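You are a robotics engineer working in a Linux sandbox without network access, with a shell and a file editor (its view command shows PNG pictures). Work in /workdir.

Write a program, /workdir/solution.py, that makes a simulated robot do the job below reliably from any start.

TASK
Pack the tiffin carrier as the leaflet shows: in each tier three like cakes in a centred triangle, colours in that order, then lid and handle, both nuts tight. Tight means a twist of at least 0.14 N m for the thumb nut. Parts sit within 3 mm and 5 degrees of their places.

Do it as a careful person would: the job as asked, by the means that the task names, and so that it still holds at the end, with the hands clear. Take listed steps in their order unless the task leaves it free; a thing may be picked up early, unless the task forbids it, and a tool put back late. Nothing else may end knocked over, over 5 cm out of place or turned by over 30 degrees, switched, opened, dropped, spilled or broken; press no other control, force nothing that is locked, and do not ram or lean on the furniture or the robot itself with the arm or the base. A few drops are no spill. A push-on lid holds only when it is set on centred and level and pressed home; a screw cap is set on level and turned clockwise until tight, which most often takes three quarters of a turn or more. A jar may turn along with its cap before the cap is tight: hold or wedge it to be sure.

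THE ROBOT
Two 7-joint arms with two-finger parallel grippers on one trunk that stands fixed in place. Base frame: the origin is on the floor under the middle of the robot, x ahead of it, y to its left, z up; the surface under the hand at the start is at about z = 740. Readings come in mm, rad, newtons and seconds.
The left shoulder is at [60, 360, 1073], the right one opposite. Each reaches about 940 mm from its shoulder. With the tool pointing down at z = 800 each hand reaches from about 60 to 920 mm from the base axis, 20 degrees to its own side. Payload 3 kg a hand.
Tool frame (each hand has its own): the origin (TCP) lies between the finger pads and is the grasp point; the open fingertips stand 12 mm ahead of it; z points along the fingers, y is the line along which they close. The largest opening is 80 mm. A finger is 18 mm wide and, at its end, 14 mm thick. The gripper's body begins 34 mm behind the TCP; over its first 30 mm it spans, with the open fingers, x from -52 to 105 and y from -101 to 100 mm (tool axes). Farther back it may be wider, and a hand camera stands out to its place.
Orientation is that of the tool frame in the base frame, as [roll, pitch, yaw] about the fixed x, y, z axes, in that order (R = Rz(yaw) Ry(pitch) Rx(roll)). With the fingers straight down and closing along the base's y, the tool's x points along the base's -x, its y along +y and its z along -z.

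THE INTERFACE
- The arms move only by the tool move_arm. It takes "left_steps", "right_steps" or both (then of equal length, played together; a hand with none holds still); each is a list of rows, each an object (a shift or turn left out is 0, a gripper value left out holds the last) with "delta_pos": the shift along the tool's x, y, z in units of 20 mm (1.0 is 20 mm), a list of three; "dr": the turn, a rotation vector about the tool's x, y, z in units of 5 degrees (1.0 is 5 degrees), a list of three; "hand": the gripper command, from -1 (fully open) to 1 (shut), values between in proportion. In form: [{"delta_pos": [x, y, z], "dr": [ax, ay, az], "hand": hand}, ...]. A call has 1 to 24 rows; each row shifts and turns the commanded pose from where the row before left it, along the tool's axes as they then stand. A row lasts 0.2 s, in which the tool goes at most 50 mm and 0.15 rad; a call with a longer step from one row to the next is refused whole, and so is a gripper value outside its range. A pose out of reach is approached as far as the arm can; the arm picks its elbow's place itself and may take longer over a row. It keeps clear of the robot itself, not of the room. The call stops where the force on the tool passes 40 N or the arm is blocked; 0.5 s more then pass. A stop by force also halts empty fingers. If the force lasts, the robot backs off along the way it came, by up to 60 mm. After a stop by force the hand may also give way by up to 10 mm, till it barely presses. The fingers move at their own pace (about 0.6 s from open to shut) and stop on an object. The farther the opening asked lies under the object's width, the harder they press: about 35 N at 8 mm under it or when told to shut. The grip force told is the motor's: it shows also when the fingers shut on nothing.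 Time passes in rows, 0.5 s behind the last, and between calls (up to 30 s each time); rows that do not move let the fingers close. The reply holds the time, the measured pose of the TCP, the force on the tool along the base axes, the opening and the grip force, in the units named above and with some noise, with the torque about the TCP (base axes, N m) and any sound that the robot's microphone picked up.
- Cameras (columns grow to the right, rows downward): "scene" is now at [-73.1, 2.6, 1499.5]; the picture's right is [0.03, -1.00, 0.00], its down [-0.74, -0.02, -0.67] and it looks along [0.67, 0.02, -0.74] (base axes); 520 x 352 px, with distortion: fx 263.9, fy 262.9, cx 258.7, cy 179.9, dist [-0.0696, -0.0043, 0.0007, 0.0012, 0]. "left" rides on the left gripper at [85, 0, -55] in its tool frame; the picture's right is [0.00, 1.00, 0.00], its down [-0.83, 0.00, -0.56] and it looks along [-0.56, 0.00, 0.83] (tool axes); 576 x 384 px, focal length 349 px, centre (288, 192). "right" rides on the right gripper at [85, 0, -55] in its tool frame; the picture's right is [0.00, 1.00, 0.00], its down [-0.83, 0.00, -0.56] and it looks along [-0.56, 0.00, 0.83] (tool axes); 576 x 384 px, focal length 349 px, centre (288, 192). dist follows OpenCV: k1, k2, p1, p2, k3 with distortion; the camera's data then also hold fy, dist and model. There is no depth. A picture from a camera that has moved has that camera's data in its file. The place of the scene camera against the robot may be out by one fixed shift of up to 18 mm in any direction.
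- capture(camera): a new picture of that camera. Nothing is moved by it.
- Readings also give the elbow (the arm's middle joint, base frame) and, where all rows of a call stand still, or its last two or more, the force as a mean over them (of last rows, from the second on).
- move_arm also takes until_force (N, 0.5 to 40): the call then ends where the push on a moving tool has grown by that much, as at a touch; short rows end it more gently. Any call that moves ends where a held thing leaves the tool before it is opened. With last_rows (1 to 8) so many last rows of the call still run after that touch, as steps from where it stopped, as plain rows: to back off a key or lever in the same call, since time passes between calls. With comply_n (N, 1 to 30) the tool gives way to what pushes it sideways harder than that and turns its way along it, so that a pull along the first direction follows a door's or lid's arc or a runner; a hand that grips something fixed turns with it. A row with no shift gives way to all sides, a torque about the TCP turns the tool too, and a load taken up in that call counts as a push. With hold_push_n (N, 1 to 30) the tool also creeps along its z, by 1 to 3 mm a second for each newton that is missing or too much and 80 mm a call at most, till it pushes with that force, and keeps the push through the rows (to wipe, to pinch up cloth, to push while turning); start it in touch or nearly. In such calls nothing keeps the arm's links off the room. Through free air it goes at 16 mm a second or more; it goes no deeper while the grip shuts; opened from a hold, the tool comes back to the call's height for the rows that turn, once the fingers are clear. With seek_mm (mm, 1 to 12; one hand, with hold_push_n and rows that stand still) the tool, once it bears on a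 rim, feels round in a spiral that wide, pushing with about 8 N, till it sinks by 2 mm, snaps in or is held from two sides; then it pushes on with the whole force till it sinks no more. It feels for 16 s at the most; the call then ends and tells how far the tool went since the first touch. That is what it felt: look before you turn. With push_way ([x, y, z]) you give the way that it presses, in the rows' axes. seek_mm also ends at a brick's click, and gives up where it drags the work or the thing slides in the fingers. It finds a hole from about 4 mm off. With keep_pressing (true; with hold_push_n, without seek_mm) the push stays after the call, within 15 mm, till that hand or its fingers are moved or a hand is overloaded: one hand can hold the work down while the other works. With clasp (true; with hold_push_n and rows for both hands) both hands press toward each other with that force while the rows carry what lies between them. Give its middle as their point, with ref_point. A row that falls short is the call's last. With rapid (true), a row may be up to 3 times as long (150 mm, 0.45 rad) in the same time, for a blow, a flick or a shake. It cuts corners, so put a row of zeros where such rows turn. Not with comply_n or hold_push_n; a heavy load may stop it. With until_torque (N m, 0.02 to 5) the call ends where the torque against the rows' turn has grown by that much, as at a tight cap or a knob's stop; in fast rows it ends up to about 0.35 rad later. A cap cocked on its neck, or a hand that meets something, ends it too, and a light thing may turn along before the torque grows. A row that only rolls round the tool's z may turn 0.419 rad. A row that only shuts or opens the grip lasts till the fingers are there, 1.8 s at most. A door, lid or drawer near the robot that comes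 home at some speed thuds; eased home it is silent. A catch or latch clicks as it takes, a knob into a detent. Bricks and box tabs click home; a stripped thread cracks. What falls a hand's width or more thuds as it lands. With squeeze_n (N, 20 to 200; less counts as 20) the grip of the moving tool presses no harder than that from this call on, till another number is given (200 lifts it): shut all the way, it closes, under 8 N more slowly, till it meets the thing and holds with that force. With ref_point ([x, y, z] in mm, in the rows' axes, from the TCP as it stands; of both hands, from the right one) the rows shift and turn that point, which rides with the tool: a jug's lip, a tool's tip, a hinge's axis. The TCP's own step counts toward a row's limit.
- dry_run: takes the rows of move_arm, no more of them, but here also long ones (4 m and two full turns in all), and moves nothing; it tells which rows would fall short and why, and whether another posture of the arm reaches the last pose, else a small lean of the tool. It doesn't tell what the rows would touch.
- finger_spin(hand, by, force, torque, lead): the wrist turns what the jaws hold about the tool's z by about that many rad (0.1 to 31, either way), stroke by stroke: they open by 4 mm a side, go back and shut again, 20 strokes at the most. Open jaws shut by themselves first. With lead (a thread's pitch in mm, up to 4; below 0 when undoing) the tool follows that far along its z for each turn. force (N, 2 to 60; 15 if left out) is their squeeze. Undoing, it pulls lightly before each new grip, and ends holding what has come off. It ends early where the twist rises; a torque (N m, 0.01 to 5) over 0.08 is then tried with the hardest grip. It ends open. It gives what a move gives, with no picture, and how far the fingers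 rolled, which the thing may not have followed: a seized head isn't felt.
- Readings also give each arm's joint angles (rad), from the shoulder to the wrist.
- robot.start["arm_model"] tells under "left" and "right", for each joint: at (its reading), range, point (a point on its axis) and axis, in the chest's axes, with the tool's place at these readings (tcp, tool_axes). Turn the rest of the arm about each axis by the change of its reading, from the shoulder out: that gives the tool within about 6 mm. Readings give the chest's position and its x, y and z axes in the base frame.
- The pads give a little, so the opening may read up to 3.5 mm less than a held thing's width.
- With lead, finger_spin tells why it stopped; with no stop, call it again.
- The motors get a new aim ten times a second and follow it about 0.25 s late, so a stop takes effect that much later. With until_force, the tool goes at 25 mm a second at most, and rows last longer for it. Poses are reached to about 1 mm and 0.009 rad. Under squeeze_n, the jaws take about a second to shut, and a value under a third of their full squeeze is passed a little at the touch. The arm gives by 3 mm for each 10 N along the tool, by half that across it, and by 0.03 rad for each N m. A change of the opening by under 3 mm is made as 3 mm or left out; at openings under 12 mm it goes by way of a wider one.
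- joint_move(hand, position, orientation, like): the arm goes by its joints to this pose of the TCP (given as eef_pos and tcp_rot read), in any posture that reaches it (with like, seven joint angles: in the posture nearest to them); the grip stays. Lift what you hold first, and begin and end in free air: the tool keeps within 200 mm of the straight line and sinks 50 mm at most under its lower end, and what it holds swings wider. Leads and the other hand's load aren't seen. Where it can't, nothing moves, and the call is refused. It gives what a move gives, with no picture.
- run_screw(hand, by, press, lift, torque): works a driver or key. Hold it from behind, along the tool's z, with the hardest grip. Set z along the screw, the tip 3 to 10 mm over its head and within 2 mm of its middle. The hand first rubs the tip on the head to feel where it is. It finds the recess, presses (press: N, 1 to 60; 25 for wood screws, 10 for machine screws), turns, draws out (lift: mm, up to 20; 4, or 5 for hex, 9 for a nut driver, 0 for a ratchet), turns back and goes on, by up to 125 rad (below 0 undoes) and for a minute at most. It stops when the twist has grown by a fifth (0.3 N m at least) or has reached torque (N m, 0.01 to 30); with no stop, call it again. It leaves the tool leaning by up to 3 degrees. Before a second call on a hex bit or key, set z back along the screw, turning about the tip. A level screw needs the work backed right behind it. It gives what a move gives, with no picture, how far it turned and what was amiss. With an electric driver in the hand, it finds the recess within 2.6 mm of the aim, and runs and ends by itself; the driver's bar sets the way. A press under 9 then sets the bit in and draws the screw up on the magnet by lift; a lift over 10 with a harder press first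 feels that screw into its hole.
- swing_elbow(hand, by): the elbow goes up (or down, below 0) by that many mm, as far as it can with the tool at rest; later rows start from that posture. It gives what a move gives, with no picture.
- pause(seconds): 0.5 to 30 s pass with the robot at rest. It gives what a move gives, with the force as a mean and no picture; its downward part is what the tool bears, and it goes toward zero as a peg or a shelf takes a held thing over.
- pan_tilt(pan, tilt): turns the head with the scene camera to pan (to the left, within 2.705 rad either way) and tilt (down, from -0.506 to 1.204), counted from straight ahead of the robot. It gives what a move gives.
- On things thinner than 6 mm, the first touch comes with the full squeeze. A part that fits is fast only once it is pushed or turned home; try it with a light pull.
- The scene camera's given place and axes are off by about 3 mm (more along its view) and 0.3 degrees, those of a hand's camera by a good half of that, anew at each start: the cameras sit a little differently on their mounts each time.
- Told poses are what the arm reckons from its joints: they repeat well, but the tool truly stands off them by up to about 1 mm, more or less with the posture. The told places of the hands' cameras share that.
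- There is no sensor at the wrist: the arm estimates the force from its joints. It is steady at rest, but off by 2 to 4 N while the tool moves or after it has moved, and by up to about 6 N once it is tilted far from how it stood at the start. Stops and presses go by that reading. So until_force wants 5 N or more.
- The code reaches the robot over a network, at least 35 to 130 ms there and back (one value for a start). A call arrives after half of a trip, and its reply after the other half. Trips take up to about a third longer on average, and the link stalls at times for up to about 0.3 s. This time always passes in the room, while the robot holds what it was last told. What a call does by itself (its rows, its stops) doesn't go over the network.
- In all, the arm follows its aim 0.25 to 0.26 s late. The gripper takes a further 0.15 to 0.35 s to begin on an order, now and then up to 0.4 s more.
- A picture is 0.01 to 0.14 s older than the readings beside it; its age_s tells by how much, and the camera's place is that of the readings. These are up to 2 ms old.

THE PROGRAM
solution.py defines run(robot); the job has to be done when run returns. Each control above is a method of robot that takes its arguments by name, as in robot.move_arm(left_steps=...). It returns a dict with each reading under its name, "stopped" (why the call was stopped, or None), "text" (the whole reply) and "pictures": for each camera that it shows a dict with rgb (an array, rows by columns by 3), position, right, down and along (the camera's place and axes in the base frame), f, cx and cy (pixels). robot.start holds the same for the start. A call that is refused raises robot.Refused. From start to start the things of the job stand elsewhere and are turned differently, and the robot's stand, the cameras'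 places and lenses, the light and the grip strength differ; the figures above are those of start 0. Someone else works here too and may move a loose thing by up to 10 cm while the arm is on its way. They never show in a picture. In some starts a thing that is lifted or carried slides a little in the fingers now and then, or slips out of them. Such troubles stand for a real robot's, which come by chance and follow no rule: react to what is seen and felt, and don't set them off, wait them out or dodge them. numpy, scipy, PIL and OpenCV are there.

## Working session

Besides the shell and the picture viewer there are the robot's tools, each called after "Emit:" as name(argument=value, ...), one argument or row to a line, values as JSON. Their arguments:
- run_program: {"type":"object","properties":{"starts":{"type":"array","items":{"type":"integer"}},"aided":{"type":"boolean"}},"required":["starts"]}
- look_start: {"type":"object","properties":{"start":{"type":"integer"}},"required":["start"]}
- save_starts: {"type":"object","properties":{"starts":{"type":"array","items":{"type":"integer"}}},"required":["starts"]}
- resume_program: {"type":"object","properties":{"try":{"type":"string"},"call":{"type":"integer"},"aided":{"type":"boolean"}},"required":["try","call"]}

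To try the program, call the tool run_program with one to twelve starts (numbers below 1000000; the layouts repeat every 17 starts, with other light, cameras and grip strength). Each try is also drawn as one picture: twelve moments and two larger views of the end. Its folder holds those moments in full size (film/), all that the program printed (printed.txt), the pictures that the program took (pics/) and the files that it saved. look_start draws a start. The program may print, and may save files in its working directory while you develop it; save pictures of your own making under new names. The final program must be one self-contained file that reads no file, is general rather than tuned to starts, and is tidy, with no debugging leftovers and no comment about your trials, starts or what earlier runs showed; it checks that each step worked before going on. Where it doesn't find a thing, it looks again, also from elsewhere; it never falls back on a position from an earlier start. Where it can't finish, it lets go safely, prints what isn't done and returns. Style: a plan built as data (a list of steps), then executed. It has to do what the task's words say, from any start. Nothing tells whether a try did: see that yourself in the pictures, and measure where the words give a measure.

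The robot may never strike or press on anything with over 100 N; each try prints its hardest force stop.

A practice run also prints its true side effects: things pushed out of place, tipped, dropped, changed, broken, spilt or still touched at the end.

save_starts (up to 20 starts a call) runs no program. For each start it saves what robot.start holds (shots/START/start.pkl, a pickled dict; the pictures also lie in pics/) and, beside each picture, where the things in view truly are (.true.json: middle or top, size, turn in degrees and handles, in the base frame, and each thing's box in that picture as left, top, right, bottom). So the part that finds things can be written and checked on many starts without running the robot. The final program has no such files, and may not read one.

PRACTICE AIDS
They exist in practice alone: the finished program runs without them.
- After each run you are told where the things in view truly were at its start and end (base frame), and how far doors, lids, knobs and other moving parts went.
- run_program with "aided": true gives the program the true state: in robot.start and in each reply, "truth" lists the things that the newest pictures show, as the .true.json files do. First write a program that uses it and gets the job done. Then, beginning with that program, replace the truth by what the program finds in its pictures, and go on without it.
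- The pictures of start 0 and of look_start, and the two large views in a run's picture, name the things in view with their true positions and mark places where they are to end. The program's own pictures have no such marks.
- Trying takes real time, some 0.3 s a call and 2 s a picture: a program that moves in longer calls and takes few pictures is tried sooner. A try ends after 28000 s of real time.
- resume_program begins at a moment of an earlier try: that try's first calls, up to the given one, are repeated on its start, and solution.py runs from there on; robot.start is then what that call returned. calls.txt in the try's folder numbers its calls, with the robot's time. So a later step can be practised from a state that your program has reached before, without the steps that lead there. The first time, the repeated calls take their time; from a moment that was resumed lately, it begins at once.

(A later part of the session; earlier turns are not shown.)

```bash
cd /workdir; wc -l dev/p*.py; cat dev/p0_head.py dev/p1_geom.py dev/p2_parts.py
```

```text
   15 dev/p0_head.py
  154 dev/p1_geom.py
  235 dev/p2_parts.py
  263 dev/p3_fit.py
  181 dev/p4_arm.py
  213 dev/p5_room.py
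  431 dev/p6_hands.py
  295 dev/p7_pack.py
   47 dev/p8_plan.py
 1834 total
"""Packs the tiffin carrier in the order of its leaflet.

Lengths are in mm and angles in degrees. A pose is a 4 x 4 matrix in the base frame. A part's own
origin is the middle of its underside, with x along the line through its two holes or rods.
"""
import functools
import itertools
import math
from collections import namedtuple

import cv2
import numpy as np
from scipy.spatial import ConvexHull, cKDTree
from scipy.spatial.transform import Rotation


# ---------------------------------------------------------------- geometry

UP = np.array([0.0, 0.0, 1.0])


def vec(*values):
    return np.array(values, float)


def norm(v):
    return np.sqrt(np.einsum('...i,...i', v, v))


def level_distance(a, b):
    return norm((a - b)[..., :2])


def unit(v):
    return v / np.maximum(norm(v), 1e-9)[..., None]


def wrap(angle, period=360.0):
    return (angle + period / 2) % period - period / 2


def bearing(v):
    return math.degrees(math.atan2(v[1], v[0]))


def toward(angle):
    return vec(math.cos(math.radians(angle)), math.sin(math.radians(angle)), 0)


def pose(place=(0, 0, 0), yaw=0.0, pitch=0.0, roll=0.0):
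    matrix = np.eye(4)
    matrix[:3, :3] = Rotation.from_euler('xyz', [roll, pitch, yaw], degrees=True).as_matrix()
    matrix[:3, 3] = place
    return matrix


def tool_pose(place, heading=0.0, lean=0.0):
    """Fingers down, the hand's camera facing `heading`, the fingertips leant that way by `lean`."""
    return pose(place, heading, -lean) @ np.diag([-1.0, 1.0, -1.0, 1.0])


def heading_of(tool):
    return bearing(tool[:3, 1]) - 90


def place_of(matrix):
    return matrix[:3, 3].copy()


def yaw_of(matrix):
    return bearing(matrix[:3, 0])


def tilt_of(matrix):
    return math.degrees(math.acos(min(1.0, abs(matrix[2, 2]))))


def shifted(matrix, by):
    return pose(by) @ matrix


def raised(matrix, by):
    return shifted(matrix, by * UP)


def nudged(matrix, twist):
    """The pose shifted by twist[:3] and turned about its own origin by twist[3:] (rad, base axes)."""
    result = matrix.copy()
    result[:3, :3] = Rotation.from_rotvec(twist[3:]).as_matrix() @ matrix[:3, :3]
    result[:3, 3] += twist[:3]
    return result


def twist_between(start, end):
    turn = Rotation.from_matrix(end[:3, :3] @ start[:3, :3].T).as_rotvec()
    return np.r_[end[:3, 3] - start[:3, 3], turn]


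def inverse(matrix):
    return np.linalg.inv(matrix)


def carried(matrix, points):
    return np.asarray(points, float) @ matrix[:3, :3].T + matrix[:3, 3]


def circle(radius, height, count, centre=(0, 0)):
    angle = (np.arange(count) + 0.5) * 2 * np.pi / count
    return np.c_[centre[0] + radius * np.cos(angle), centre[1] + radius * np.sin(angle), np.full(count, height)]


# A solid is a box, or an upright cylinder with an optional bore; a shape is a list of solids.
Solid = namedtuple('Solid', 'centre half bore')


def box(x, y, z):
    spans = np.sort(np.array([x, y, z], float))
    return Solid(spans.mean(1), (spans[:, 1] - spans[:, 0]) / 2, None)


def drum(radius, z, centre=(0, 0), bore=0.0):
    return Solid(vec(*centre, (z[0] + z[1]) / 2), vec(radius, radius, abs(z[1] - z[0]) / 2), bore)


def distance_to(shape, points):
    """Signed distance from points to a shape."""
    least, (x, y, z) = np.full(points.shape[:-1], np.inf), np.moveaxis(points, -1, 0)
    for centre, half, bore in shape:
        if bore is None:
            over = [np.abs(x - centre[0]) - half[0], np.abs(y - centre[1]) - half[1]]
        else:
            radial = np.hypot(x - centre[0], y - centre[1])
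            over = [np.maximum(radial - half[0], bore - radial) if bore else radial - half[0]]
        over = np.array([*over, np.abs(z - centre[2]) - half[2]])
        least = np.minimum(least, np.sqrt((np.maximum(over, 0) ** 2).sum(0)) + np.minimum(over.max(0), 0))
    return least


def hidden_by(shape, points, eye, shrink):
    """Which points' lines of sight pass through the shape, taken `shrink` smaller all round."""
    ways, hidden = eye - points + 1e-9, np.zeros(len(points), bool)
    for centre, half, bore in shape:
        start, half = points - centre, np.maximum(half - shrink, 0)
        crossings = (np.array([-half, half])[:, None] - start) / ways
        enter = np.maximum(crossings.min(0).max(1), 2 / norm(ways))
        leave = np.minimum(crossings.max(0).min(1), 1)
        through = enter < leave
        if bore is not None:
            nearest = np.clip(-(start * ways)[:, :2].sum(1) / norm(ways[:, :2]) ** 2, enter, leave)
            radial = norm(start[:, :2] + np.array([nearest, enter, leave])[..., None] * ways[:, :2])
            through &= (radial[0] < half[0]) & (radial.max(0) > bore + shrink)
        hidden |= through
    return hidden


def skin_of(shape, spacing=4.0):
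    """Points spread over a shape's surface."""
    clouds = []
    for centre, half, bore in shape:
        axes = [np.linspace(-h, h, int(2 * h / spacing) + 2) for h in half]
        grid = np.stack(np.meshgrid(*axes), -1).reshape(-1, 3)
        if bore is None:
            clouds.append(centre + grid[np.isclose(np.abs(grid), half).any(1)])
            continue
        radial = np.hypot(grid[:, 0], grid[:, 1])
        clouds.append(centre + grid[np.isclose(grid[:, 2], half[2]) & (radial < half[0]) & (radial > bore)])
        clouds += [centre + circle(r, z, int(6.3 * r / spacing) + 4) for r in (half[0], bore) if r for z in axes[2]]
    return np.vstack(clouds)



# ---------------------------------------------------------------- the parts

TABLE = 740.0
HOLES = (-79.0, 79.0)
ROD_TOP, DISH_FLOOR, DISH_RIM = 180.0, 8.0, 12.0
TIER_RIM, TIER_FLOOR, EAR_UNDER, EAR_TOP = 47.0, 8.0, 34.0, 39.0
TIER_PITCH, HANDLE_SEAT, NUT_START, THREAD_PITCH = 42.0, 164.0, 176.0, 1.0
KNOB_TOP, BAR_TOP, NUT_TOP, TRAY_TOP = 30.0, 5.0, 14.0, 6.0

# An edge is a run of points with tangents, the part lying to the left as the camera sees it. Its
# tint weighs red, green and blue so that the left side is the higher; ANY takes every contrast.
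Edge = namedtuple('Edge', 'points tangents tint')
ANY, LIGHT = vec(0, 0, 0), vec(0.58, 0.58, 0.58)


def ring(radius, height, eye, centre=(0, 0), tint=ANY, hole=False, side=0, spacing=3.0):
    """A level circle; side 1 keeps the arc that faces the eye, side -1 the far arc."""
    points = circle(radius, height, max(20, int(6.3 * radius / spacing)), centre)
    outward = unit((points - vec(*centre, height)))
    keep = side * (unit(eye - points) * outward).sum(1) >= 0.05 * abs(side)
    return Edge(points[keep], np.cross(UP, outward[keep]) * (-1 if hole else 1), tint)


def line(start, end, tint=ANY, spacing=2.0):
    start, end = vec(*start), vec(*end)
    count = max(2, int(norm(end - start) / spacing))
    share = (np.arange(count)[:, None] + 0.5) / count
    return Edge(start + share * (end - start), np.tile(unit(end - start), (count, 1)), tint)


def flanks(radius, z, eye, centre=(0, 0), tint=ANY, spacing=2.0):
    """The two outlines of an upright cylinder."""
    middle = vec(*centre, 0)
    away = (eye - middle)[:2]
    spread = math.degrees(math.acos(min(1.0, radius / norm(away))))
    right, left = (middle + radius * toward(bearing(away) + sign * spread) for sign in (1, -1))
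    return [line(right + z[0] * UP, right + z[1] * UP, tint, spacing),
            line(left + z[1] * UP, left + z[0] * UP, tint, spacing)]


def outline(profile, eye, tint):
    """The silhouette of a convex turned shape, given as (radius, height) pairs."""
    points = np.vstack([circle(radius, height, 60) for radius, height in profile])
    ahead = unit(points.mean(0) - eye)
    right = unit(np.cross(ahead, UP + vec(1e-3, 0, 0)))
    rays = points - eye
    flat = np.c_[rays @ right, rays @ np.cross(right, ahead)] / (rays @ ahead)[:, None]
    corners = points[ConvexHull(flat).vertices]
    steps = np.roll(corners, -1, 0) - corners
    counts = np.ceil(norm(steps) / 2.5).astype(int)
    share = np.concatenate([(np.arange(n) + 0.5) / n for n in counts])[:, None]
    return Edge(np.repeat(corners, counts, 0) + share * np.repeat(steps, counts, 0),
                np.repeat(unit(steps), counts, 0), tint)


def frame_edges(eye):
    edges = [ring(64.9, DISH_RIM, eye), ring(61.4, DISH_RIM - 0.4, eye, hole=True, side=-1)]
    for x in HOLES:
        corners = [np.sign(x) * vec(along, across, 0) + 4.5 * UP
                   for along, across in ((67, -11), (90, -11), (90, 11), (67, 11))]
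        edges += [line(a, b) for a, b in zip(corners, corners[1:])]
        edges += flanks(3.1, (8, ROD_TOP - 24), eye, (x, 0), spacing=4)
        edges += flanks(3.0, (ROD_TOP - 22, ROD_TOP - 2), eye, (x, 0), spacing=0.8)
        edges.append(ring(2.0, ROD_TOP, eye, (x, 0), side=-1))
    return edges


def tier_edges(eye):
    close = norm(eye - TIER_RIM * UP) < 130
    step = 1.2 if close else 3.0
    edges = [ring(64.0, TIER_RIM, eye, side=-1), ring(64.0, TIER_RIM - 0.3, eye, tint=LIGHT, side=1, spacing=step),
             ring(61.0, TIER_RIM, eye, tint=LIGHT, hole=True), *flanks(64.0, (6, TIER_RIM - 4), eye, spacing=step)]
    if close:
        edges.append(ring(64.4, TIER_RIM - 2, eye, tint=-LIGHT, side=1, spacing=step))
    for x in HOLES:
        ear = ring(9.5, EAR_TOP, eye, (x, 0), spacing=1.2)
        free = np.abs(ear.points[:, 0]) > abs(x) - 6
        edges += [Edge(ear.points[free], ear.tangents[free], ANY),
                  ring(4.45, EAR_TOP, eye, (x, 0), hole=True, spacing=0.9)]
    return edges


def lid_edges(eye):
    return [ring(65.3, 7.2, eye, tint=vec(-0.3, 0.9, 0.3)), ring(17.9, 28.5, eye, tint=-LIGHT, side=-1, spacing=2),
            ring(16.7, 15.0, eye, tint=-LIGHT, side=1, spacing=2), *flanks(17.6, (18, 27), eye, tint=-LIGHT)]


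def handle_edges(eye):
    corners = [(x, y, BAR_TOP) for x, y in ((-91, -11), (91, -11), (91, 11), (-91, 11), (-91, -11))]
    edges = [line(a, b) for a, b in zip(corners, corners[1:])]
    for s in (-1, 1):
        edges += [line((36.8 * s, -8 * s, 41.5), (36.8 * s, 8 * s, 41.5), LIGHT, spacing=1),
                  line((34.3 * s, 8 * s, 41.5), (34.3 * s, -8 * s, 41.5), LIGHT, spacing=1)]
    return edges + [ring(4.5, BAR_TOP, eye, (x, 0), hole=True, spacing=0.8) for x in HOLES]


def nut_edges(eye):
    return [ring(12.8, NUT_TOP, eye, tint=vec(0.4, 0.8, -0.45), spacing=1.5),
            ring(3.0, NUT_TOP, eye, tint=vec(0.7, 0.7, 0), hole=True, spacing=0.8)]


def ang_ku_edges(eye):
    return [outline([(17.7, 0.6), (18.4, 7.4), (17.1, 14.2), (9.6, 20.5)], eye, vec(0.7, -0.7, -0.1))]


def pandan_edges(eye):
    return [outline([(15.5, 0.1), (18.6, 16.9), (16.4, 20.0)], eye, vec(-0.55, 0.8, -0.25)),
            outline([(9.6, 17.9), (8.3, 21.5)], eye, vec(0.6, 0.3, 0.75))]


def apam_edges(eye):
    return [outline([(17.8, 14.5), (18.8, 17.3), (15.0, 23.8)], eye, vec(0.4, 0.4, -0.8))]


# Bounds on log(red / green), log(blue / green) and green in a balanced picture.
COLOURS = {
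    'table': ((0.22, -0.42, 30), (0.42, -0.16, 160)),
    'steel': ((-0.03, -0.21, 95), (0.14, 0.08, 999)),
    'slate': ((-0.22, -0.06, 20), (0.04, 0.25, 125)),
    'mint': ((-0.50, -0.45, 45), (-0.07, -0.06, 999)),
    'pink': ((0.22, -0.10, 40), (0.70, 0.18, 999)),
    'cream': ((0.02, -0.56, 70), (0.20, -0.21, 999)),
    'brass': ((0.22, -3.00, 55), (0.48, -0.68, 150)),
    'red': ((0.70, -1.00, 5), (3.00, 0.35, 999)),
    'leaf': ((-1.20, -2.00, 20), (-0.18, -0.45, 999)),
    'yellow': ((-0.02, -3.00, 105), (0.28, -0.70, 999)),
}

# A patch is a level solid that shows a colour from above, or that must not show it.
Patch = namedtuple('Patch', 'colour solid wanted', defaults=[True])


def disc(colour, height, radius, bore=0.0, wanted=True):
    return Patch(colour, drum(radius, (height - 1, height + 1), bore=bore), wanted)


def strip(colour, height, x, y, wanted=True):
    return Patch(colour, box(x, y, (height - 1, height + 1)), wanted)


class Kind:
    """What a sort of thing looks like. Turned by `period` it looks the same; 0 stands for round."""

    def __init__(self, name, shape, patches, edges=None, period=0, yaws=(0,), roughness=0.0):
        self.name, self.shape, self.patches, self.edges = name, shape, patches, edges
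        self.period, self.yaws, self.roughness = period, yaws, roughness
        self.skin = skin_of(shape, 4.0 if edges else 8.0)
        self.radius, self.height = norm(self.skin[:, :2]).max(), self.skin[:, 2].max()


def tier_kind(name, colour):
    shape = [drum(64, (0, TIER_FLOOR)), drum(64, (0, TIER_RIM), bore=61),
             *(drum(9.5, (EAR_UNDER, EAR_TOP), (x, 0), bore=4.45) for x in HOLES)]
    patches = [disc(colour, TIER_RIM, 61, 45), disc(colour, TIER_RIM, 78, 68, False), disc('slate', 28, 14, wanted=False)]
    return Kind(name, shape, patches, tier_edges, period=180)


def cake_kind(name, height, edges, patches, roughness):
    return Kind(name, [drum(18.5, (0, height - 5)), drum(9, (0, height))], patches, edges, roughness=roughness)


FRAME = Kind('frame', [drum(65, (0, DISH_FLOOR)), drum(65, (0, DISH_RIM), bore=61), box((-90, 90), (-11, 11), (0, 4.5)),
                       *(drum(3, (0, ROD_TOP), (x, 0)) for x in HOLES)],
             [disc('steel', 10, 58), disc('table', 10, 82, 70)], frame_edges, period=180)
GREEN_TIER, PINK_TIER = tier_kind('green tier', 'mint'), tier_kind('pink tier', 'pink')
CREAM_TIER = tier_kind('cream tier', 'cream')
LID = Kind('lid', [drum(65, (0, 7)), drum(48, (0, 11)), drum(28, (0, 14)), drum(17, (0, KNOB_TOP))],
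           [disc('mint', 10, 60, 36), disc('slate', 28, 14)], lid_edges)
HANDLE = Kind('handle', [box((-91, 91), (-11, 11), (0, BAR_TOP)), box((-37, 37), (-8, 8), (28, 43.5)),
                         *(box((s * 34, s * 37), (-8, 8), (0, 41.7)) for s in (-1, 1))],
              [strip('steel', 5, (55, 89), (-9, 9)), strip('steel', 5, (-89, -55), (-9, 9)),
               strip('steel', 5, (-89, 89), (15, 23), False), strip('steel', 5, (-89, 89), (-23, -15), False),
               strip('steel', 36, (-28, 28), (-4, 4), False)], handle_edges, period=180, yaws=range(0, 180, 5))
NUT = Kind('thumb nut', [drum(13, (0, NUT_TOP))], [disc('brass', 13, 10.5, 5), disc('brass', 13, 22, 16, False)],
           nut_edges, roughness=0.15)
ANG_KU = cake_kind('red cake', 22, ang_ku_edges, [disc('red', 16, 14), disc('red', 16, 27, 22, False)], 0.4)
PANDAN = cake_kind('green cake', 23, pandan_edges, [disc('steel', 25, 5), disc('leaf', 23, 17, 12.5)], 0.4)
APAM = cake_kind('yellow cake', 26, apam_edges, [disc('yellow', 24, 15), disc('yellow', 24, 27, 22, False)], 0.7)
TRAY = Kind('tray', [box((-66, 66), (-166, 166), (0, TRAY_TOP))],
            [strip('leaf', 6, (-58, 58), (-158, 158)), strip('table', 6, (-66, 66), (-166, 166), False)],
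            yaws=range(-20, 21, 2))
LEAFLET = Kind('leaflet', [box((0.577 * z - 4, 0.577 * z + 16), (-215, 215), (z, z + 18)) for z in range(0, 270, 18)],
               [strip('steel', 14, (2, 14), (-205, 205)), strip('steel', 90, (40, 64), (-205, 205)),
                strip('table', 0, (-24, -6), (-205, 205))], yaws=range(-20, 21, 2))
CARRIER = Kind('carrier', [drum(65, (0, 145)), box((-91, 91), (-11, 11), (0, 4.5)), box((-37, 37), (-8, 8), (145, 208)),
                           *(drum(11, (0, ROD_TOP), (x, 0)) for x in HOLES)], [])
CAKES, TIERS = (ANG_KU, PANDAN, APAM), (GREEN_TIER, PINK_TIER, CREAM_TIER)
STOCK = {TRAY: 1, LEAFLET: 1, FRAME: 1, LID: 1, HANDLE: 1, **dict.fromkeys(TIERS, 1), NUT: 2, **dict.fromkeys(CAKES, 3)}


class Thing:
    """One thing in the room; `support` is the share of its edges that the last fit found."""

    def __init__(self, kind, where):
        self.kind, self.pose = kind, where.copy()
        self.support, self.seen = 0.0, 0

    @property
    def place(self):
        return place_of(self.pose)

    @property
    def skin(self):
        return carried(self.pose, self.kind.skin)

    @property
    def confirmed(self):
        return self.seen >= 20 and self.support > (0.3 if self.kind in CAKES else 0.6)

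    def distance(self, points):
        return distance_to(self.kind.shape, carried(inverse(self.pose), points))


HAND_CORNERS = [(x, side * y, z) for x, y, z in ((109, 14, -45), (-52, 18, -41), (19, 101, -34), (-19, 101, -34))
                for side in (-1, 1)]


@functools.cache
def hand_shape(gap):
    """The gripper and wrist in the tool frame, with the fingers `gap` apart."""
    shape = [box((-18.5, 18.5), (-101, 101), (-100, -34)), box((-22, 22), (0, 101), (-100, -55)),
             box((-26, 26), (-55, 55), (-100, -34)), drum(34, (-110, -65)), drum(45, (-260, -100)),
             box((-32, 32), (0, 92), (-160, -88)), box((-39, 39), (0, 55), (-160, -95)), drum(26, (-145, -103), (-45, 45)),
             box((-8, 8), (-108, -40), (-122, -80)), box((-52, -25), (-18, 18), (-82, -41)),
             box((71, 109), (-14, 14), (-83, -45)), box((25, 80), (-6, 6), (-96, -66))]
    return shape + finger_shape(gap)


def finger_shape(gap):
    sections = ((9, 0, 15, (-7, 12)), (9.5, 6, 19, (-14, -7)), (10, 10, 22.2, (-19, -14)),
                (10, 11, 24.2, (-24, -19)), (10.5, 12, 26, (-34, -24)))
    return [box((-half, half), (s * (gap / 2 + inner), s * (gap / 2 + outer)), z)
            for half, inner, outer, z in sections for s in (-1, 1)]
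```

```bash
cd /workdir; cat dev/p3_fit.py dev/p4_arm.py
```

```text
# ---------------------------------------------------------------- measuring in pictures

TABLE_COLOUR = vec(122, 88, 65)


def colour_balance(picture):
    """Gains that give the brown table, which fills much of the picture, its usual colour."""
    pixels = cv2.blur(picture['rgb'], (4, 4))[::4, ::4].reshape(-1, 3) + 1.0
    chroma = np.log(pixels[:, ::2] / pixels[:, 1:2])
    brown = (np.abs(chroma - (0.30, -0.30)) < (0.18, 0.25)).all(1)
    if brown.sum() < 300:
        return vec(1, 1, 1)
    brown &= norm(chroma - np.median(chroma[brown], 0)) < 0.15
    return TABLE_COLOUR / np.median(pixels[brown], 0)


class View:
    """A hand camera's picture; `mount` corrects the camera's told place on the hand."""

    def __init__(self, picture, tool, gap, mount, balance):
        self.tool, self.gap = tool, gap
        self.focus, self.centre = picture['f'], vec(picture['cx'], picture['cy']) - 0.5
        told = np.eye(4)
        told[:3] = np.c_[picture['right'], picture['down'], picture['along'], picture['position']]
        self.camera = tool @ nudged(inverse(tool) @ told, mount)
        self.rgb = cv2.GaussianBlur((picture['rgb'] * balance).astype(np.float32), (0, 0), 0.7)
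        self.open = self.beside_fingers()

    def beside_fingers(self):
        mask = np.ones(self.rgb.shape[:2], np.uint8)
        for centre, half, _ in finger_shape(self.gap):
            corners = centre + (half + 1.2) * np.array(list(itertools.product((-1, 1), repeat=3)))
            pixels = self.project(carried(self.tool, corners))
            cv2.fillConvexPoly(mask, cv2.convexHull(pixels.round().astype(np.int32)), 0)
        mask[:3] = mask[-3:] = mask[:, :3] = mask[:, -3:] = 0
        return mask

    @property
    def eye(self):
        return self.camera[:3, 3]

    def steepness(self):
        """A weight for each pixel: high where it looks straight down, zero behind the fingers."""
        rows, columns = np.indices(self.open.shape)
        rays = np.dstack([columns - self.centre[0], rows - self.centre[1], np.full(rows.shape, self.focus)])
        return np.float32(self.open * np.maximum(-unit(rays) @ self.camera[2, :3], 0) ** 6)

    def chroma(self):
        rgb = self.rgb + 4
        return np.dstack([np.log(rgb[..., ::2] / rgb[..., 1:2]), rgb[..., 1]])

    def colour_mask(self, colour):
        return cv2.inRange(self.chroma, *COLOURS[colour]) > 0

    def project(self, points):
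        local = (points - self.eye) @ self.camera[:3, :3]
        return local[..., :2] / np.maximum(local[..., 2:], 1.0) * self.focus + self.centre

    def sample(self, image, pixels):
        flat = pixels.reshape(-1, 2).astype(np.float32)
        grid = np.resize(flat, (len(flat) // 512 + 1, 512, 2))
        values = cv2.remap(image, grid, None, cv2.INTER_LINEAR)
        return values.reshape(-1, *image.shape[2:])[:len(flat)].reshape(*pixels.shape[:-1], *image.shape[2:])

    def shows(self, points, screens=()):
        """Which points lie in the picture, behind neither the fingers nor the screening things."""
        pixels = self.project(points)
        shown = ((pixels > 3) & (pixels < vec(*self.open.shape[::-1]) - 4)).all(1)
        shapes = [(thing.kind.shape, thing.pose, 0.5 + 3 * thing.kind.roughness) for thing in screens]
        for shape, where, shrink in [(finger_shape(self.gap), self.tool, -0.8), *shapes]:
            local = inverse(where)
            shown[shown] = ~hidden_by(shape, carried(local, points[shown]), carried(local, self.eye), shrink)
        return shown

    def edges_of(self, thing, screens=()):
        """The thing's edge points that this view can show, in its own frame, with tangents and tints."""
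        edges = thing.kind.edges(carried(inverse(thing.pose), self.eye))
        points, tangents = (np.vstack([edge[k] for edge in edges]) for k in (0, 1))
        tints = np.vstack([np.tile(edge.tint, (len(edge.points), 1)) for edge in edges])
        shown = self.shows(carried(thing.pose, points), screens)
        return points[shown], tangents[shown], tints[shown]

    def normals(self, points, tangents):
        along = unit(self.project(points + 0.1 * tangents) - self.project(points))
        return np.stack([-along[..., 1], along[..., 0]], -1)

    def contrast(self, pixels, normals, tints, blur=0.0):
        """How much the colour steps across edges at these pixels."""
        image = cv2.GaussianBlur(self.rgb, (0, 0), blur) if blur > 0.75 else self.rgb
        across = max(0.75, 1.5 * blur) * normals
        step = self.sample(image, pixels - across) - self.sample(image, pixels + across)
        return np.where(tints.any(-1), (step * tints).sum(-1), norm(step))

    def find_edges(self, points, tangents, tints, reach, blur=0.0):
        """For each model point the best edge within `reach` pixels: place, normal and trust."""
        pixels, normals = self.project(points), self.normals(points, tangents)
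        offsets = np.arange(-reach - 0.5, reach + 0.6, 0.5)
        probes = pixels + offsets[:, None, None] * normals
        aside = normals[:, ::-1] * (1, -1)
        strength = self.contrast(np.array([probes - aside, probes, probes + aside]), normals, tints, blur).mean(0)
        before, middle, after = strength[:-2], strength[1:-1], strength[2:]
        merit = ((middle >= before) & (middle > after) & (middle > 5)) * np.sqrt(np.abs(middle))
        merit *= np.exp(-0.7 * (offsets[1:-1, None] / reach) ** 2)
        best = merit.argmax(0), np.arange(len(points))
        before, middle, after = before[best], middle[best], after[best]
        offset = offsets[1:-1][best[0]] + 0.25 * (after - before) / np.maximum(2 * middle - before - after, 1e-6)
        trust = (merit[best] > 0) * np.clip(middle / 25, 0, 1)
        return pixels + np.clip(offset, -reach, reach)[:, None] * normals, normals, trust


def span(limit, step):
    count = math.ceil(limit / step)
    return np.arange(-count, count + 1) * step


def edge_scores(thing, twists, views, screens, blur=0.0):
    """How well the thing's edges stand out in the views when it is moved by each of the twists."""
    turns = (Rotation.from_rotvec(twists[:, 3:]).as_matrix() @ thing.pose[:3, :3]).transpose(0, 2, 1)
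    scores = np.zeros(len(twists))
    for view in views:
        points, tangents, tints = view.edges_of(thing, {thing, *screens})
        if len(points):
            world = points @ turns + (thing.place + twists[:, :3])[:, None]
            pixels = view.project(world)
            contrast = view.contrast(pixels, view.normals(world, tangents @ turns), tints, blur)
            scores += (np.clip(contrast, -10, 30) * view.sample(view.open, pixels)).sum(1)
    return scores


def search(thing, views, screens=(), side=0.0, yaw=0.0, pivot=None):
    """Moves a standing thing, within these limits, to where its edges stand out best."""
    step = max(side / 10, 1.5 * min(norm(thing.place - view.eye) / view.focus for view in views))
    ranges = span(side, step), span(side, step), span(math.radians(yaw), step / thing.kind.radius)
    twists = np.array([(x, y, 0, 0, 0, turn) for x, y, turn in itertools.product(*ranges)])
    if pivot is not None:
        twists[:, :3] += Rotation.from_rotvec(twists[:, 3:]).apply(thing.place - pivot) + pivot - thing.place
    thing.pose = nudged(thing.pose, twists[edge_scores(thing, twists, views, screens).argmax()])


def search_in_hand(thing, view, play):
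    """Moves a held thing to where its edges stand out best, by random trials from coarse to fine.

    `play` is how far it may have slid along the tool's three axes and turned about them.
    """
    chance, axes, lever = np.random.default_rng(0), view.tool[:3, :3], thing.place - place_of(view.tool)
    freedom = np.r_[play[:3], np.radians(play[3:])]
    slides = chance.uniform(-1, 1, (1500, 6)) * freedom
    for blur in (6, 4, 2.5, 1.5):
        turns = slides[:, 3:] @ axes.T
        twists = np.c_[slides[:, :3] @ axes.T + Rotation.from_rotvec(turns).apply(lever) - lever, turns]
        best = np.argsort(-edge_scores(thing, twists, [view], (), blur))[:20]
        slides = np.vstack([slides[best], np.repeat(slides[best], 30, 0) + chance.normal(0, blur / 40, (600, 6)) * freedom])
    thing.pose = nudged(thing.pose, twists[best[0]])


def fit(freedom, views, screens=(), reaches=(4, 3, 2, 1.5, 1.5), view_spread=0.1, mount_spread=1e-3, drifts=()):
    """Fits things' edges to the views by robust least squares.

    `freedom` gives for each thing how far it may be off: sideways, in height, in tilt and in yaw.
    Each view may shift on its own by about view_spread, and all together on the hand by about
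    mount_spread; the twist of that common shift is returned. `drifts` are first guesses of the views' shifts.
    """
    things = list(freedom)
    camera_spread = np.r_[1, 1, 1, np.radians([0.12] * 3)]
    spread = np.concatenate([np.r_[side, side, height, np.radians([tilt, tilt, yaw if thing.kind.period else 1e-3])]
                             for thing, (side, height, tilt, yaw) in freedom.items()]
                            + [camera_spread * view_spread] * len(views) + [camera_spread * mount_spread])
    total, cameras = np.zeros(len(spread)), [view.camera for view in views]
    for view, own, drift in zip(views, total.reshape(-1, 6)[len(things):], drifts):
        view.camera, own[:3] = shifted(view.camera, drift), drift
    for round_number, reach in enumerate(reaches):
        if round_number in (0, 2):
            models = [(t, v, *view.edges_of(thing, {*things, *screens}))
                      for t, thing in enumerate(things) for v, view in enumerate(views)]
        matches = []
        for t, v, points, tangents, tints in models:
            if len(points):
                thing, view = things[t], views[v]
                world = carried(thing.pose, points)
                slack = (thing.kind.roughness + 0.1) * view.focus / np.median(norm(world - view.eye))
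                found = view.find_edges(world, tangents @ thing.pose[:3, :3].T, tints, reach + 2 * slack, slack)
                matches.append((t, v, points, slack, *found))
        for _ in range(3):
            matrix, pull = np.diag(spread ** -2.0), -total / spread ** 2
            hits, counts = np.zeros((2, len(things)))
            for t, v, points, slack, targets, normals, trust in matches:
                view, world = views[v], carried(things[t].pose, points)
                pixels = view.project(world)
                miss = ((targets - pixels) * normals).sum(1)
                slope = np.c_[normals * view.focus, -((pixels - view.centre) * normals).sum(1)]
                slope = slope / ((world - view.eye) @ view.camera[:3, 2])[:, None] @ view.camera[:3, :3].T
                lever = np.cross(world - view.eye, slope)
                rows = np.zeros((len(world), len(spread) // 6, 6))
                rows[:, t] = np.c_[slope, np.cross(world - things[t].place, slope)]
                rows[:, len(things) + v] = -np.c_[slope, lever]
                rows[:, -1] = -np.c_[slope @ view.tool[:3, :3], lever @ view.tool[:3, :3]]
                rows = rows.reshape(len(world), -1)
                weight = trust / (1 + (miss / (0.3 * reach + 2 * slack)) ** 2) ** 2 / (1 + slack ** 2)
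                matrix += rows.T @ (rows * weight[:, None])
                pull += rows.T @ (weight * miss)
                hits[t] += ((np.abs(miss) < 1 + 1.5 * slack) & (trust > 0.3)).sum()
                counts[t] += len(miss)
            step = np.linalg.solve(matrix, pull)
            total += step
            twists = step.reshape(-1, 6)
            for thing, twist, hit, count in zip(things, twists, hits, counts):
                thing.pose, thing.support, thing.seen = nudged(thing.pose, twist), hit / max(count, 1), int(hit)
            for view, twist in zip(views, twists[len(things):]):
                view.camera = nudged(view.camera, twist + (twists[-1].reshape(2, 3) @ view.tool[:3, :3].T).ravel())
    for view, camera in zip(views, cameras):
        view.fitted = view.camera  # DEV
        view.camera = camera
    return total[-6:]


class Chart:
    """Views laid over one another on a level grid, to find things by their colours."""

    CELL = 2.0

    def __init__(self, views, low, high):
        self.views, self.low = views, vec(*low[:2])
        self.size = tuple(int(cells) for cells in (vec(*high[:2]) - self.low) / self.CELL)
        self.layers = {}

    def layer(self, colour, height):
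        """For each cell at that height, the share of the views that show the colour there."""
        if (colour, height) not in self.layers:
            sums = np.zeros((*self.size[::-1], 2), np.float32)
            for view in self.views:
                plane = np.c_[self.CELL * np.eye(3)[:, :2], vec(*self.low, height) - view.eye]
                lens = np.array([[view.focus, 0, view.centre[0]], [0, view.focus, view.centre[1]], [0, 0, 1]])
                image = np.dstack([view.colour_mask(colour) * view.steepness, view.steepness])
                sums += cv2.warpPerspective(image, lens @ view.camera[:3, :3].T @ plane, self.size,
                                            flags=cv2.INTER_LINEAR | cv2.WARP_INVERSE_MAP)
            self.layers[colour, height] = sums[..., 0] / (sums[..., 1] + 1e-4)
        return self.layers[colour, height]

    def likeness(self, kind, yaw, level):
        steps = span(self.CELL * int(kind.radius / self.CELL + 12), self.CELL)
        score = 1.0
        for colour, solid, wanted in kind.patches:
            grid = np.stack([*np.meshgrid(steps, steps), np.full((len(steps),) * 2, solid.centre[2])], -1)
            kernel = np.float32(distance_to([solid], carried(pose(yaw=-yaw), grid)) <= 0)
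            share = cv2.filter2D(self.layer(colour, level + solid.centre[2]), -1, kernel / kernel.sum(),
                                 borderType=cv2.BORDER_CONSTANT)
            score = score * (share if wanted else 1 - share)
        return score

    def find(self, kind, level=TABLE):
        """Yields likely things of a kind, the likeliest first."""
        scores = np.array([self.likeness(kind, yaw, level) for yaw in kind.yaws])
        best = scores.max(0)
        while best.max() > 0.35:
            row, column = np.unravel_index(best.argmax(), best.shape)
            thing = Thing(kind, pose((*(self.low + self.CELL * vec(column, row)), level),
                                     kind.yaws[scores[:, row, column].argmax()]))
            thing.likeness = best.max()  # DEV
            yield thing
            cv2.circle(best, (int(column), int(row)), int(1.4 * kind.radius / self.CELL), 0, -1)


# ---------------------------------------------------------------- the arms

CAMERA_PLACE, CAMERA_AXIS = vec(85, 0, -55), unit(vec(-85, 0, 125))
UPPER_ARM, FOREARM, FULL_STRETCH, ELBOW_KINK = 326.6, 392.8, 713.0, math.radians(12)
LOAD_ALARM = 'held thing left'


class Trouble(Exception):
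    """Something went otherwise than planned."""


def viewing_pose(target, distance, heading, lean):
    """The tool pose from which the hand's camera looks straight at the target."""
    tool = tool_pose((0, 0, 0), heading, lean)
    return shifted(tool, target - carried(tool, CAMERA_PLACE + distance * CAMERA_AXIS))


class Arm:
    """One arm with its gripper and camera; both arms share the latest readings."""

    def __init__(self, robot, side, readings):
        self.robot, self.side, self.readings = robot, side, readings
        self.sign = 1 if side == 'left' else -1
        self.shoulder = vec(*readings['chest position']) + (60, 360 * self.sign, 0)
        self.mount, self.load, self.hold = np.zeros(6), None, None
        self.balance = colour_balance(readings['pictures'][side])

    def reading(self, name):
        return np.array(self.readings[f'{self.side}_{name}'], float)

    @property
    def pose(self):
        return pose(self.reading('eef_pos'), *np.degrees(self.reading('tcp_rot'))[::-1])

    @property
    def place(self):
        return self.reading('eef_pos')

    @property
    def gap(self):
        return float(self.reading('finger_gap'))

    @property
    def holding(self):
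        """Whether the readings show something between the fingers."""
        return self.gap > 1.2 and self.reading('grip_force') > 0.5

    def bearing_to(self, place):
        return bearing(place - self.shoulder)

    def wrist_turn(self, tool):
        """How far the wrist is turned from the middle of its range."""
        return wrap(heading_of(tool) - self.bearing_to(place_of(tool)) + 45 * self.sign)

    def wrist(self, tool, forearm=None):
        """The wrist's centre for a forearm that points this way; by default as near the shoulder as it can be."""
        flange, axes = carried(tool, (0, 0, -207)), tool[:3, :3]
        outward = bearing((flange - self.shoulder) @ axes)
        swerve = 0 if forearm is None else np.clip(wrap(bearing(forearm @ axes) - outward, 180), -35, 35)
        return flange - 88 * axes @ toward(outward + swerve)

    def forearms(self, tool):
        """The ways that the forearm may point, as the arm swings its elbow to either side of upright."""
        wrist = self.wrist(tool)
        stretch, outward = norm(wrist - self.shoulder), unit(wrist - self.shoulder)
        dip = math.acos(min(1.0, (stretch ** 2 + FOREARM ** 2 - UPPER_ARM ** 2) / (2 * stretch * FOREARM))) + ELBOW_KINK
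        upward = unit(UP - outward[2] * outward)
        sideways = np.cross(outward, upward)
        return [math.cos(dip) * outward - math.sin(dip) * unit(upward + swing * sideways) for swing in (-0.8, 0, 0.8)]

    def forearm_clearance(self, tool, cloud):
        """The least distance from the points to the forearm, whose joint stands out on the inner side."""
        least, wrist = np.inf, self.wrist(tool)
        tall = cloud[(cloud[:, 2] > max(TABLE + 10, wrist[2] - 110 - tilt_of(tool))) & (cloud[:, 0] < wrist[0] + 200)]
        for along in self.forearms(tool) if len(tall) else ():
            inward = self.sign * unit(np.cross(tool[:3, 2], along))
            local = (tall - self.wrist(tool, along)) @ np.c_[along, inward, np.cross(along, inward)]
            least = min(least, norm(local - np.clip(local, (-FOREARM, 0, 0), (0, 100, 0))).min())
        return least - 59 - 0.08 * tilt_of(tool)

    def ease(self, tool):
        """The margin by which the pose is within reach, in mm or degrees; below zero it is not."""
        stretch = norm(self.wrist(tool) - self.shoulder)
        return min(FULL_STRETCH - stretch, stretch - 230 - 4 * tilt_of(tool), 152 - abs(self.wrist_turn(tool)))

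    def within_reach(self, tool, margin=4.0):
        """The pose, drawn back toward the shoulder if the arm would be stretched there."""
        excess = norm(self.wrist(tool) - self.shoulder) + margin - FULL_STRETCH
        return shifted(tool, -1.2 * max(0, excess) * toward(self.bearing_to(place_of(tool))))

    def path(self, start, end, stride):
        """Poses from start to end in a straight line, the wrist turning the way that its range allows."""
        turn = self.wrist_turn(end) - self.wrist_turn(start)
        turn += self.bearing_to(place_of(end)) - self.bearing_to(place_of(start))
        swing = vec(*(place_of(end) - place_of(start)), 0, 0, math.radians(turn))
        tip = twist_between(nudged(start, swing), end)
        angle = math.degrees(norm(swing[3:]) + norm(tip[3:]))
        count = math.ceil(max(norm(swing[:3]) / stride, angle / min(7.5, 1.0 + stride / 4), 1e-3))
        return [nudged(nudged(start, share * swing), share * tip) for share in np.arange(1, count + 1) / count]

    def rows(self, target, stride):
        """The rows that lead to the target, and a row of rest."""
        poses = [self.pose, *self.path(self.pose, target, stride)]
        steps = [twist_between(np.eye(4), inverse(here) @ there) for here, there in zip(poses, poses[1:])]
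        return [{'delta_pos': (s[:3] / 20).tolist(), 'dr': (np.degrees(s[3:]) / 5).tolist()} for s in steps] + [{}]

    def call(self, control, **arguments):
        try:
            reply = getattr(self.robot, control)(**arguments)
        except self.robot.Refused as refusal:
            raise Trouble(f'{control} was refused: {refusal}') from refusal
        self.readings.update(reply)
        if self.load:
            self.load.pose = self.pose @ self.hold
        return reply

    def play(self, rows, **options):
        """Plays the rows; returns why they were cut short, or None."""
        size = math.ceil(len(rows) / math.ceil(len(rows) / 24))
        for first in range(0, len(rows), size):
            reply = self.call('move_arm', **{f'{self.side}_steps': rows[first:first + size]}, **options)
            reason = reply['stopped'] or next((key for key in reply if 'out of reach' in key or 'leant on' in key), None)
            if reason:
                return reason
        return None

    def move(self, target, stride=40.0):
        for _ in range(4):
            reason = self.play(self.rows(target, stride))
            if not (reason and LOAD_ALARM in reason and self.gap > 1.2):
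                break
        if reason or norm(self.place - place_of(target)) > 6:
            raise Trouble(f'the {self.side} arm stopped short: {reason}')

    def settle(self, target, within=0.5):
        """Trims the pose until it is as near the target as the motors' steps allow."""
        for _ in range(5):
            error = twist_between(self.pose, target)
            if norm(error[:2]) < within and abs(error[2]) < 1 and math.degrees(norm(error[3:])) < 0.75 * within:
                return
            self.move(target, stride=8)

    def press(self, target, force, stride=3.0):
        """Goes slowly toward the target; returns whether a touch ended the move."""
        return bool(self.play(self.rows(target, stride), until_force=force))

    def set_gap(self, gap):
        reason = self.play([{'hand': float(np.clip(1 - gap / 40, -1, 1))}, {}])
        if reason and LOAD_ALARM not in reason:
            raise Trouble(f'the {self.side} fingers stopped: {reason}')
        if reason:
            self.await_fingers(gap)

    def await_fingers(self, gap):
        """Waits until the fingers rest, at that opening or on something."""
        for _ in range(10):
            before = self.gap
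            self.call('pause', seconds=0.6)
            if abs(self.gap - before) < 0.4 and -1.5 < self.gap - gap < (np.inf if self.holding else 1.5):
                return

    def pinch(self, gap):
        """Closes on something soft by a slow ramp, within moving rows, which keeps the fingers from overshooting."""
        for tighter in (0, 0.6):
            self.set_gap(gap + 8)
            self.play([{'hand': 1 - (gap - tighter + wider) / 40, 'delta_pos': [0, 0, 0.015 * (-1) ** row]}
                       for row, wider in enumerate((6, 5, 4, 3, 2, 1, 0, 0))])
            for _ in range(3):
                self.call('pause', seconds=0.5)
                if self.reading('grip_force') > 0.9:
                    return

    def take_up(self, thing):
        """Notes how the thing now sits in the hand."""
        self.load, self.hold = thing, inverse(self.pose) @ thing.pose

    def look(self):
        picture = self.robot.capture(camera=self.side)['pictures'][self.side]
        return View(picture, self.pose, self.gap, self.mount, self.balance)
```

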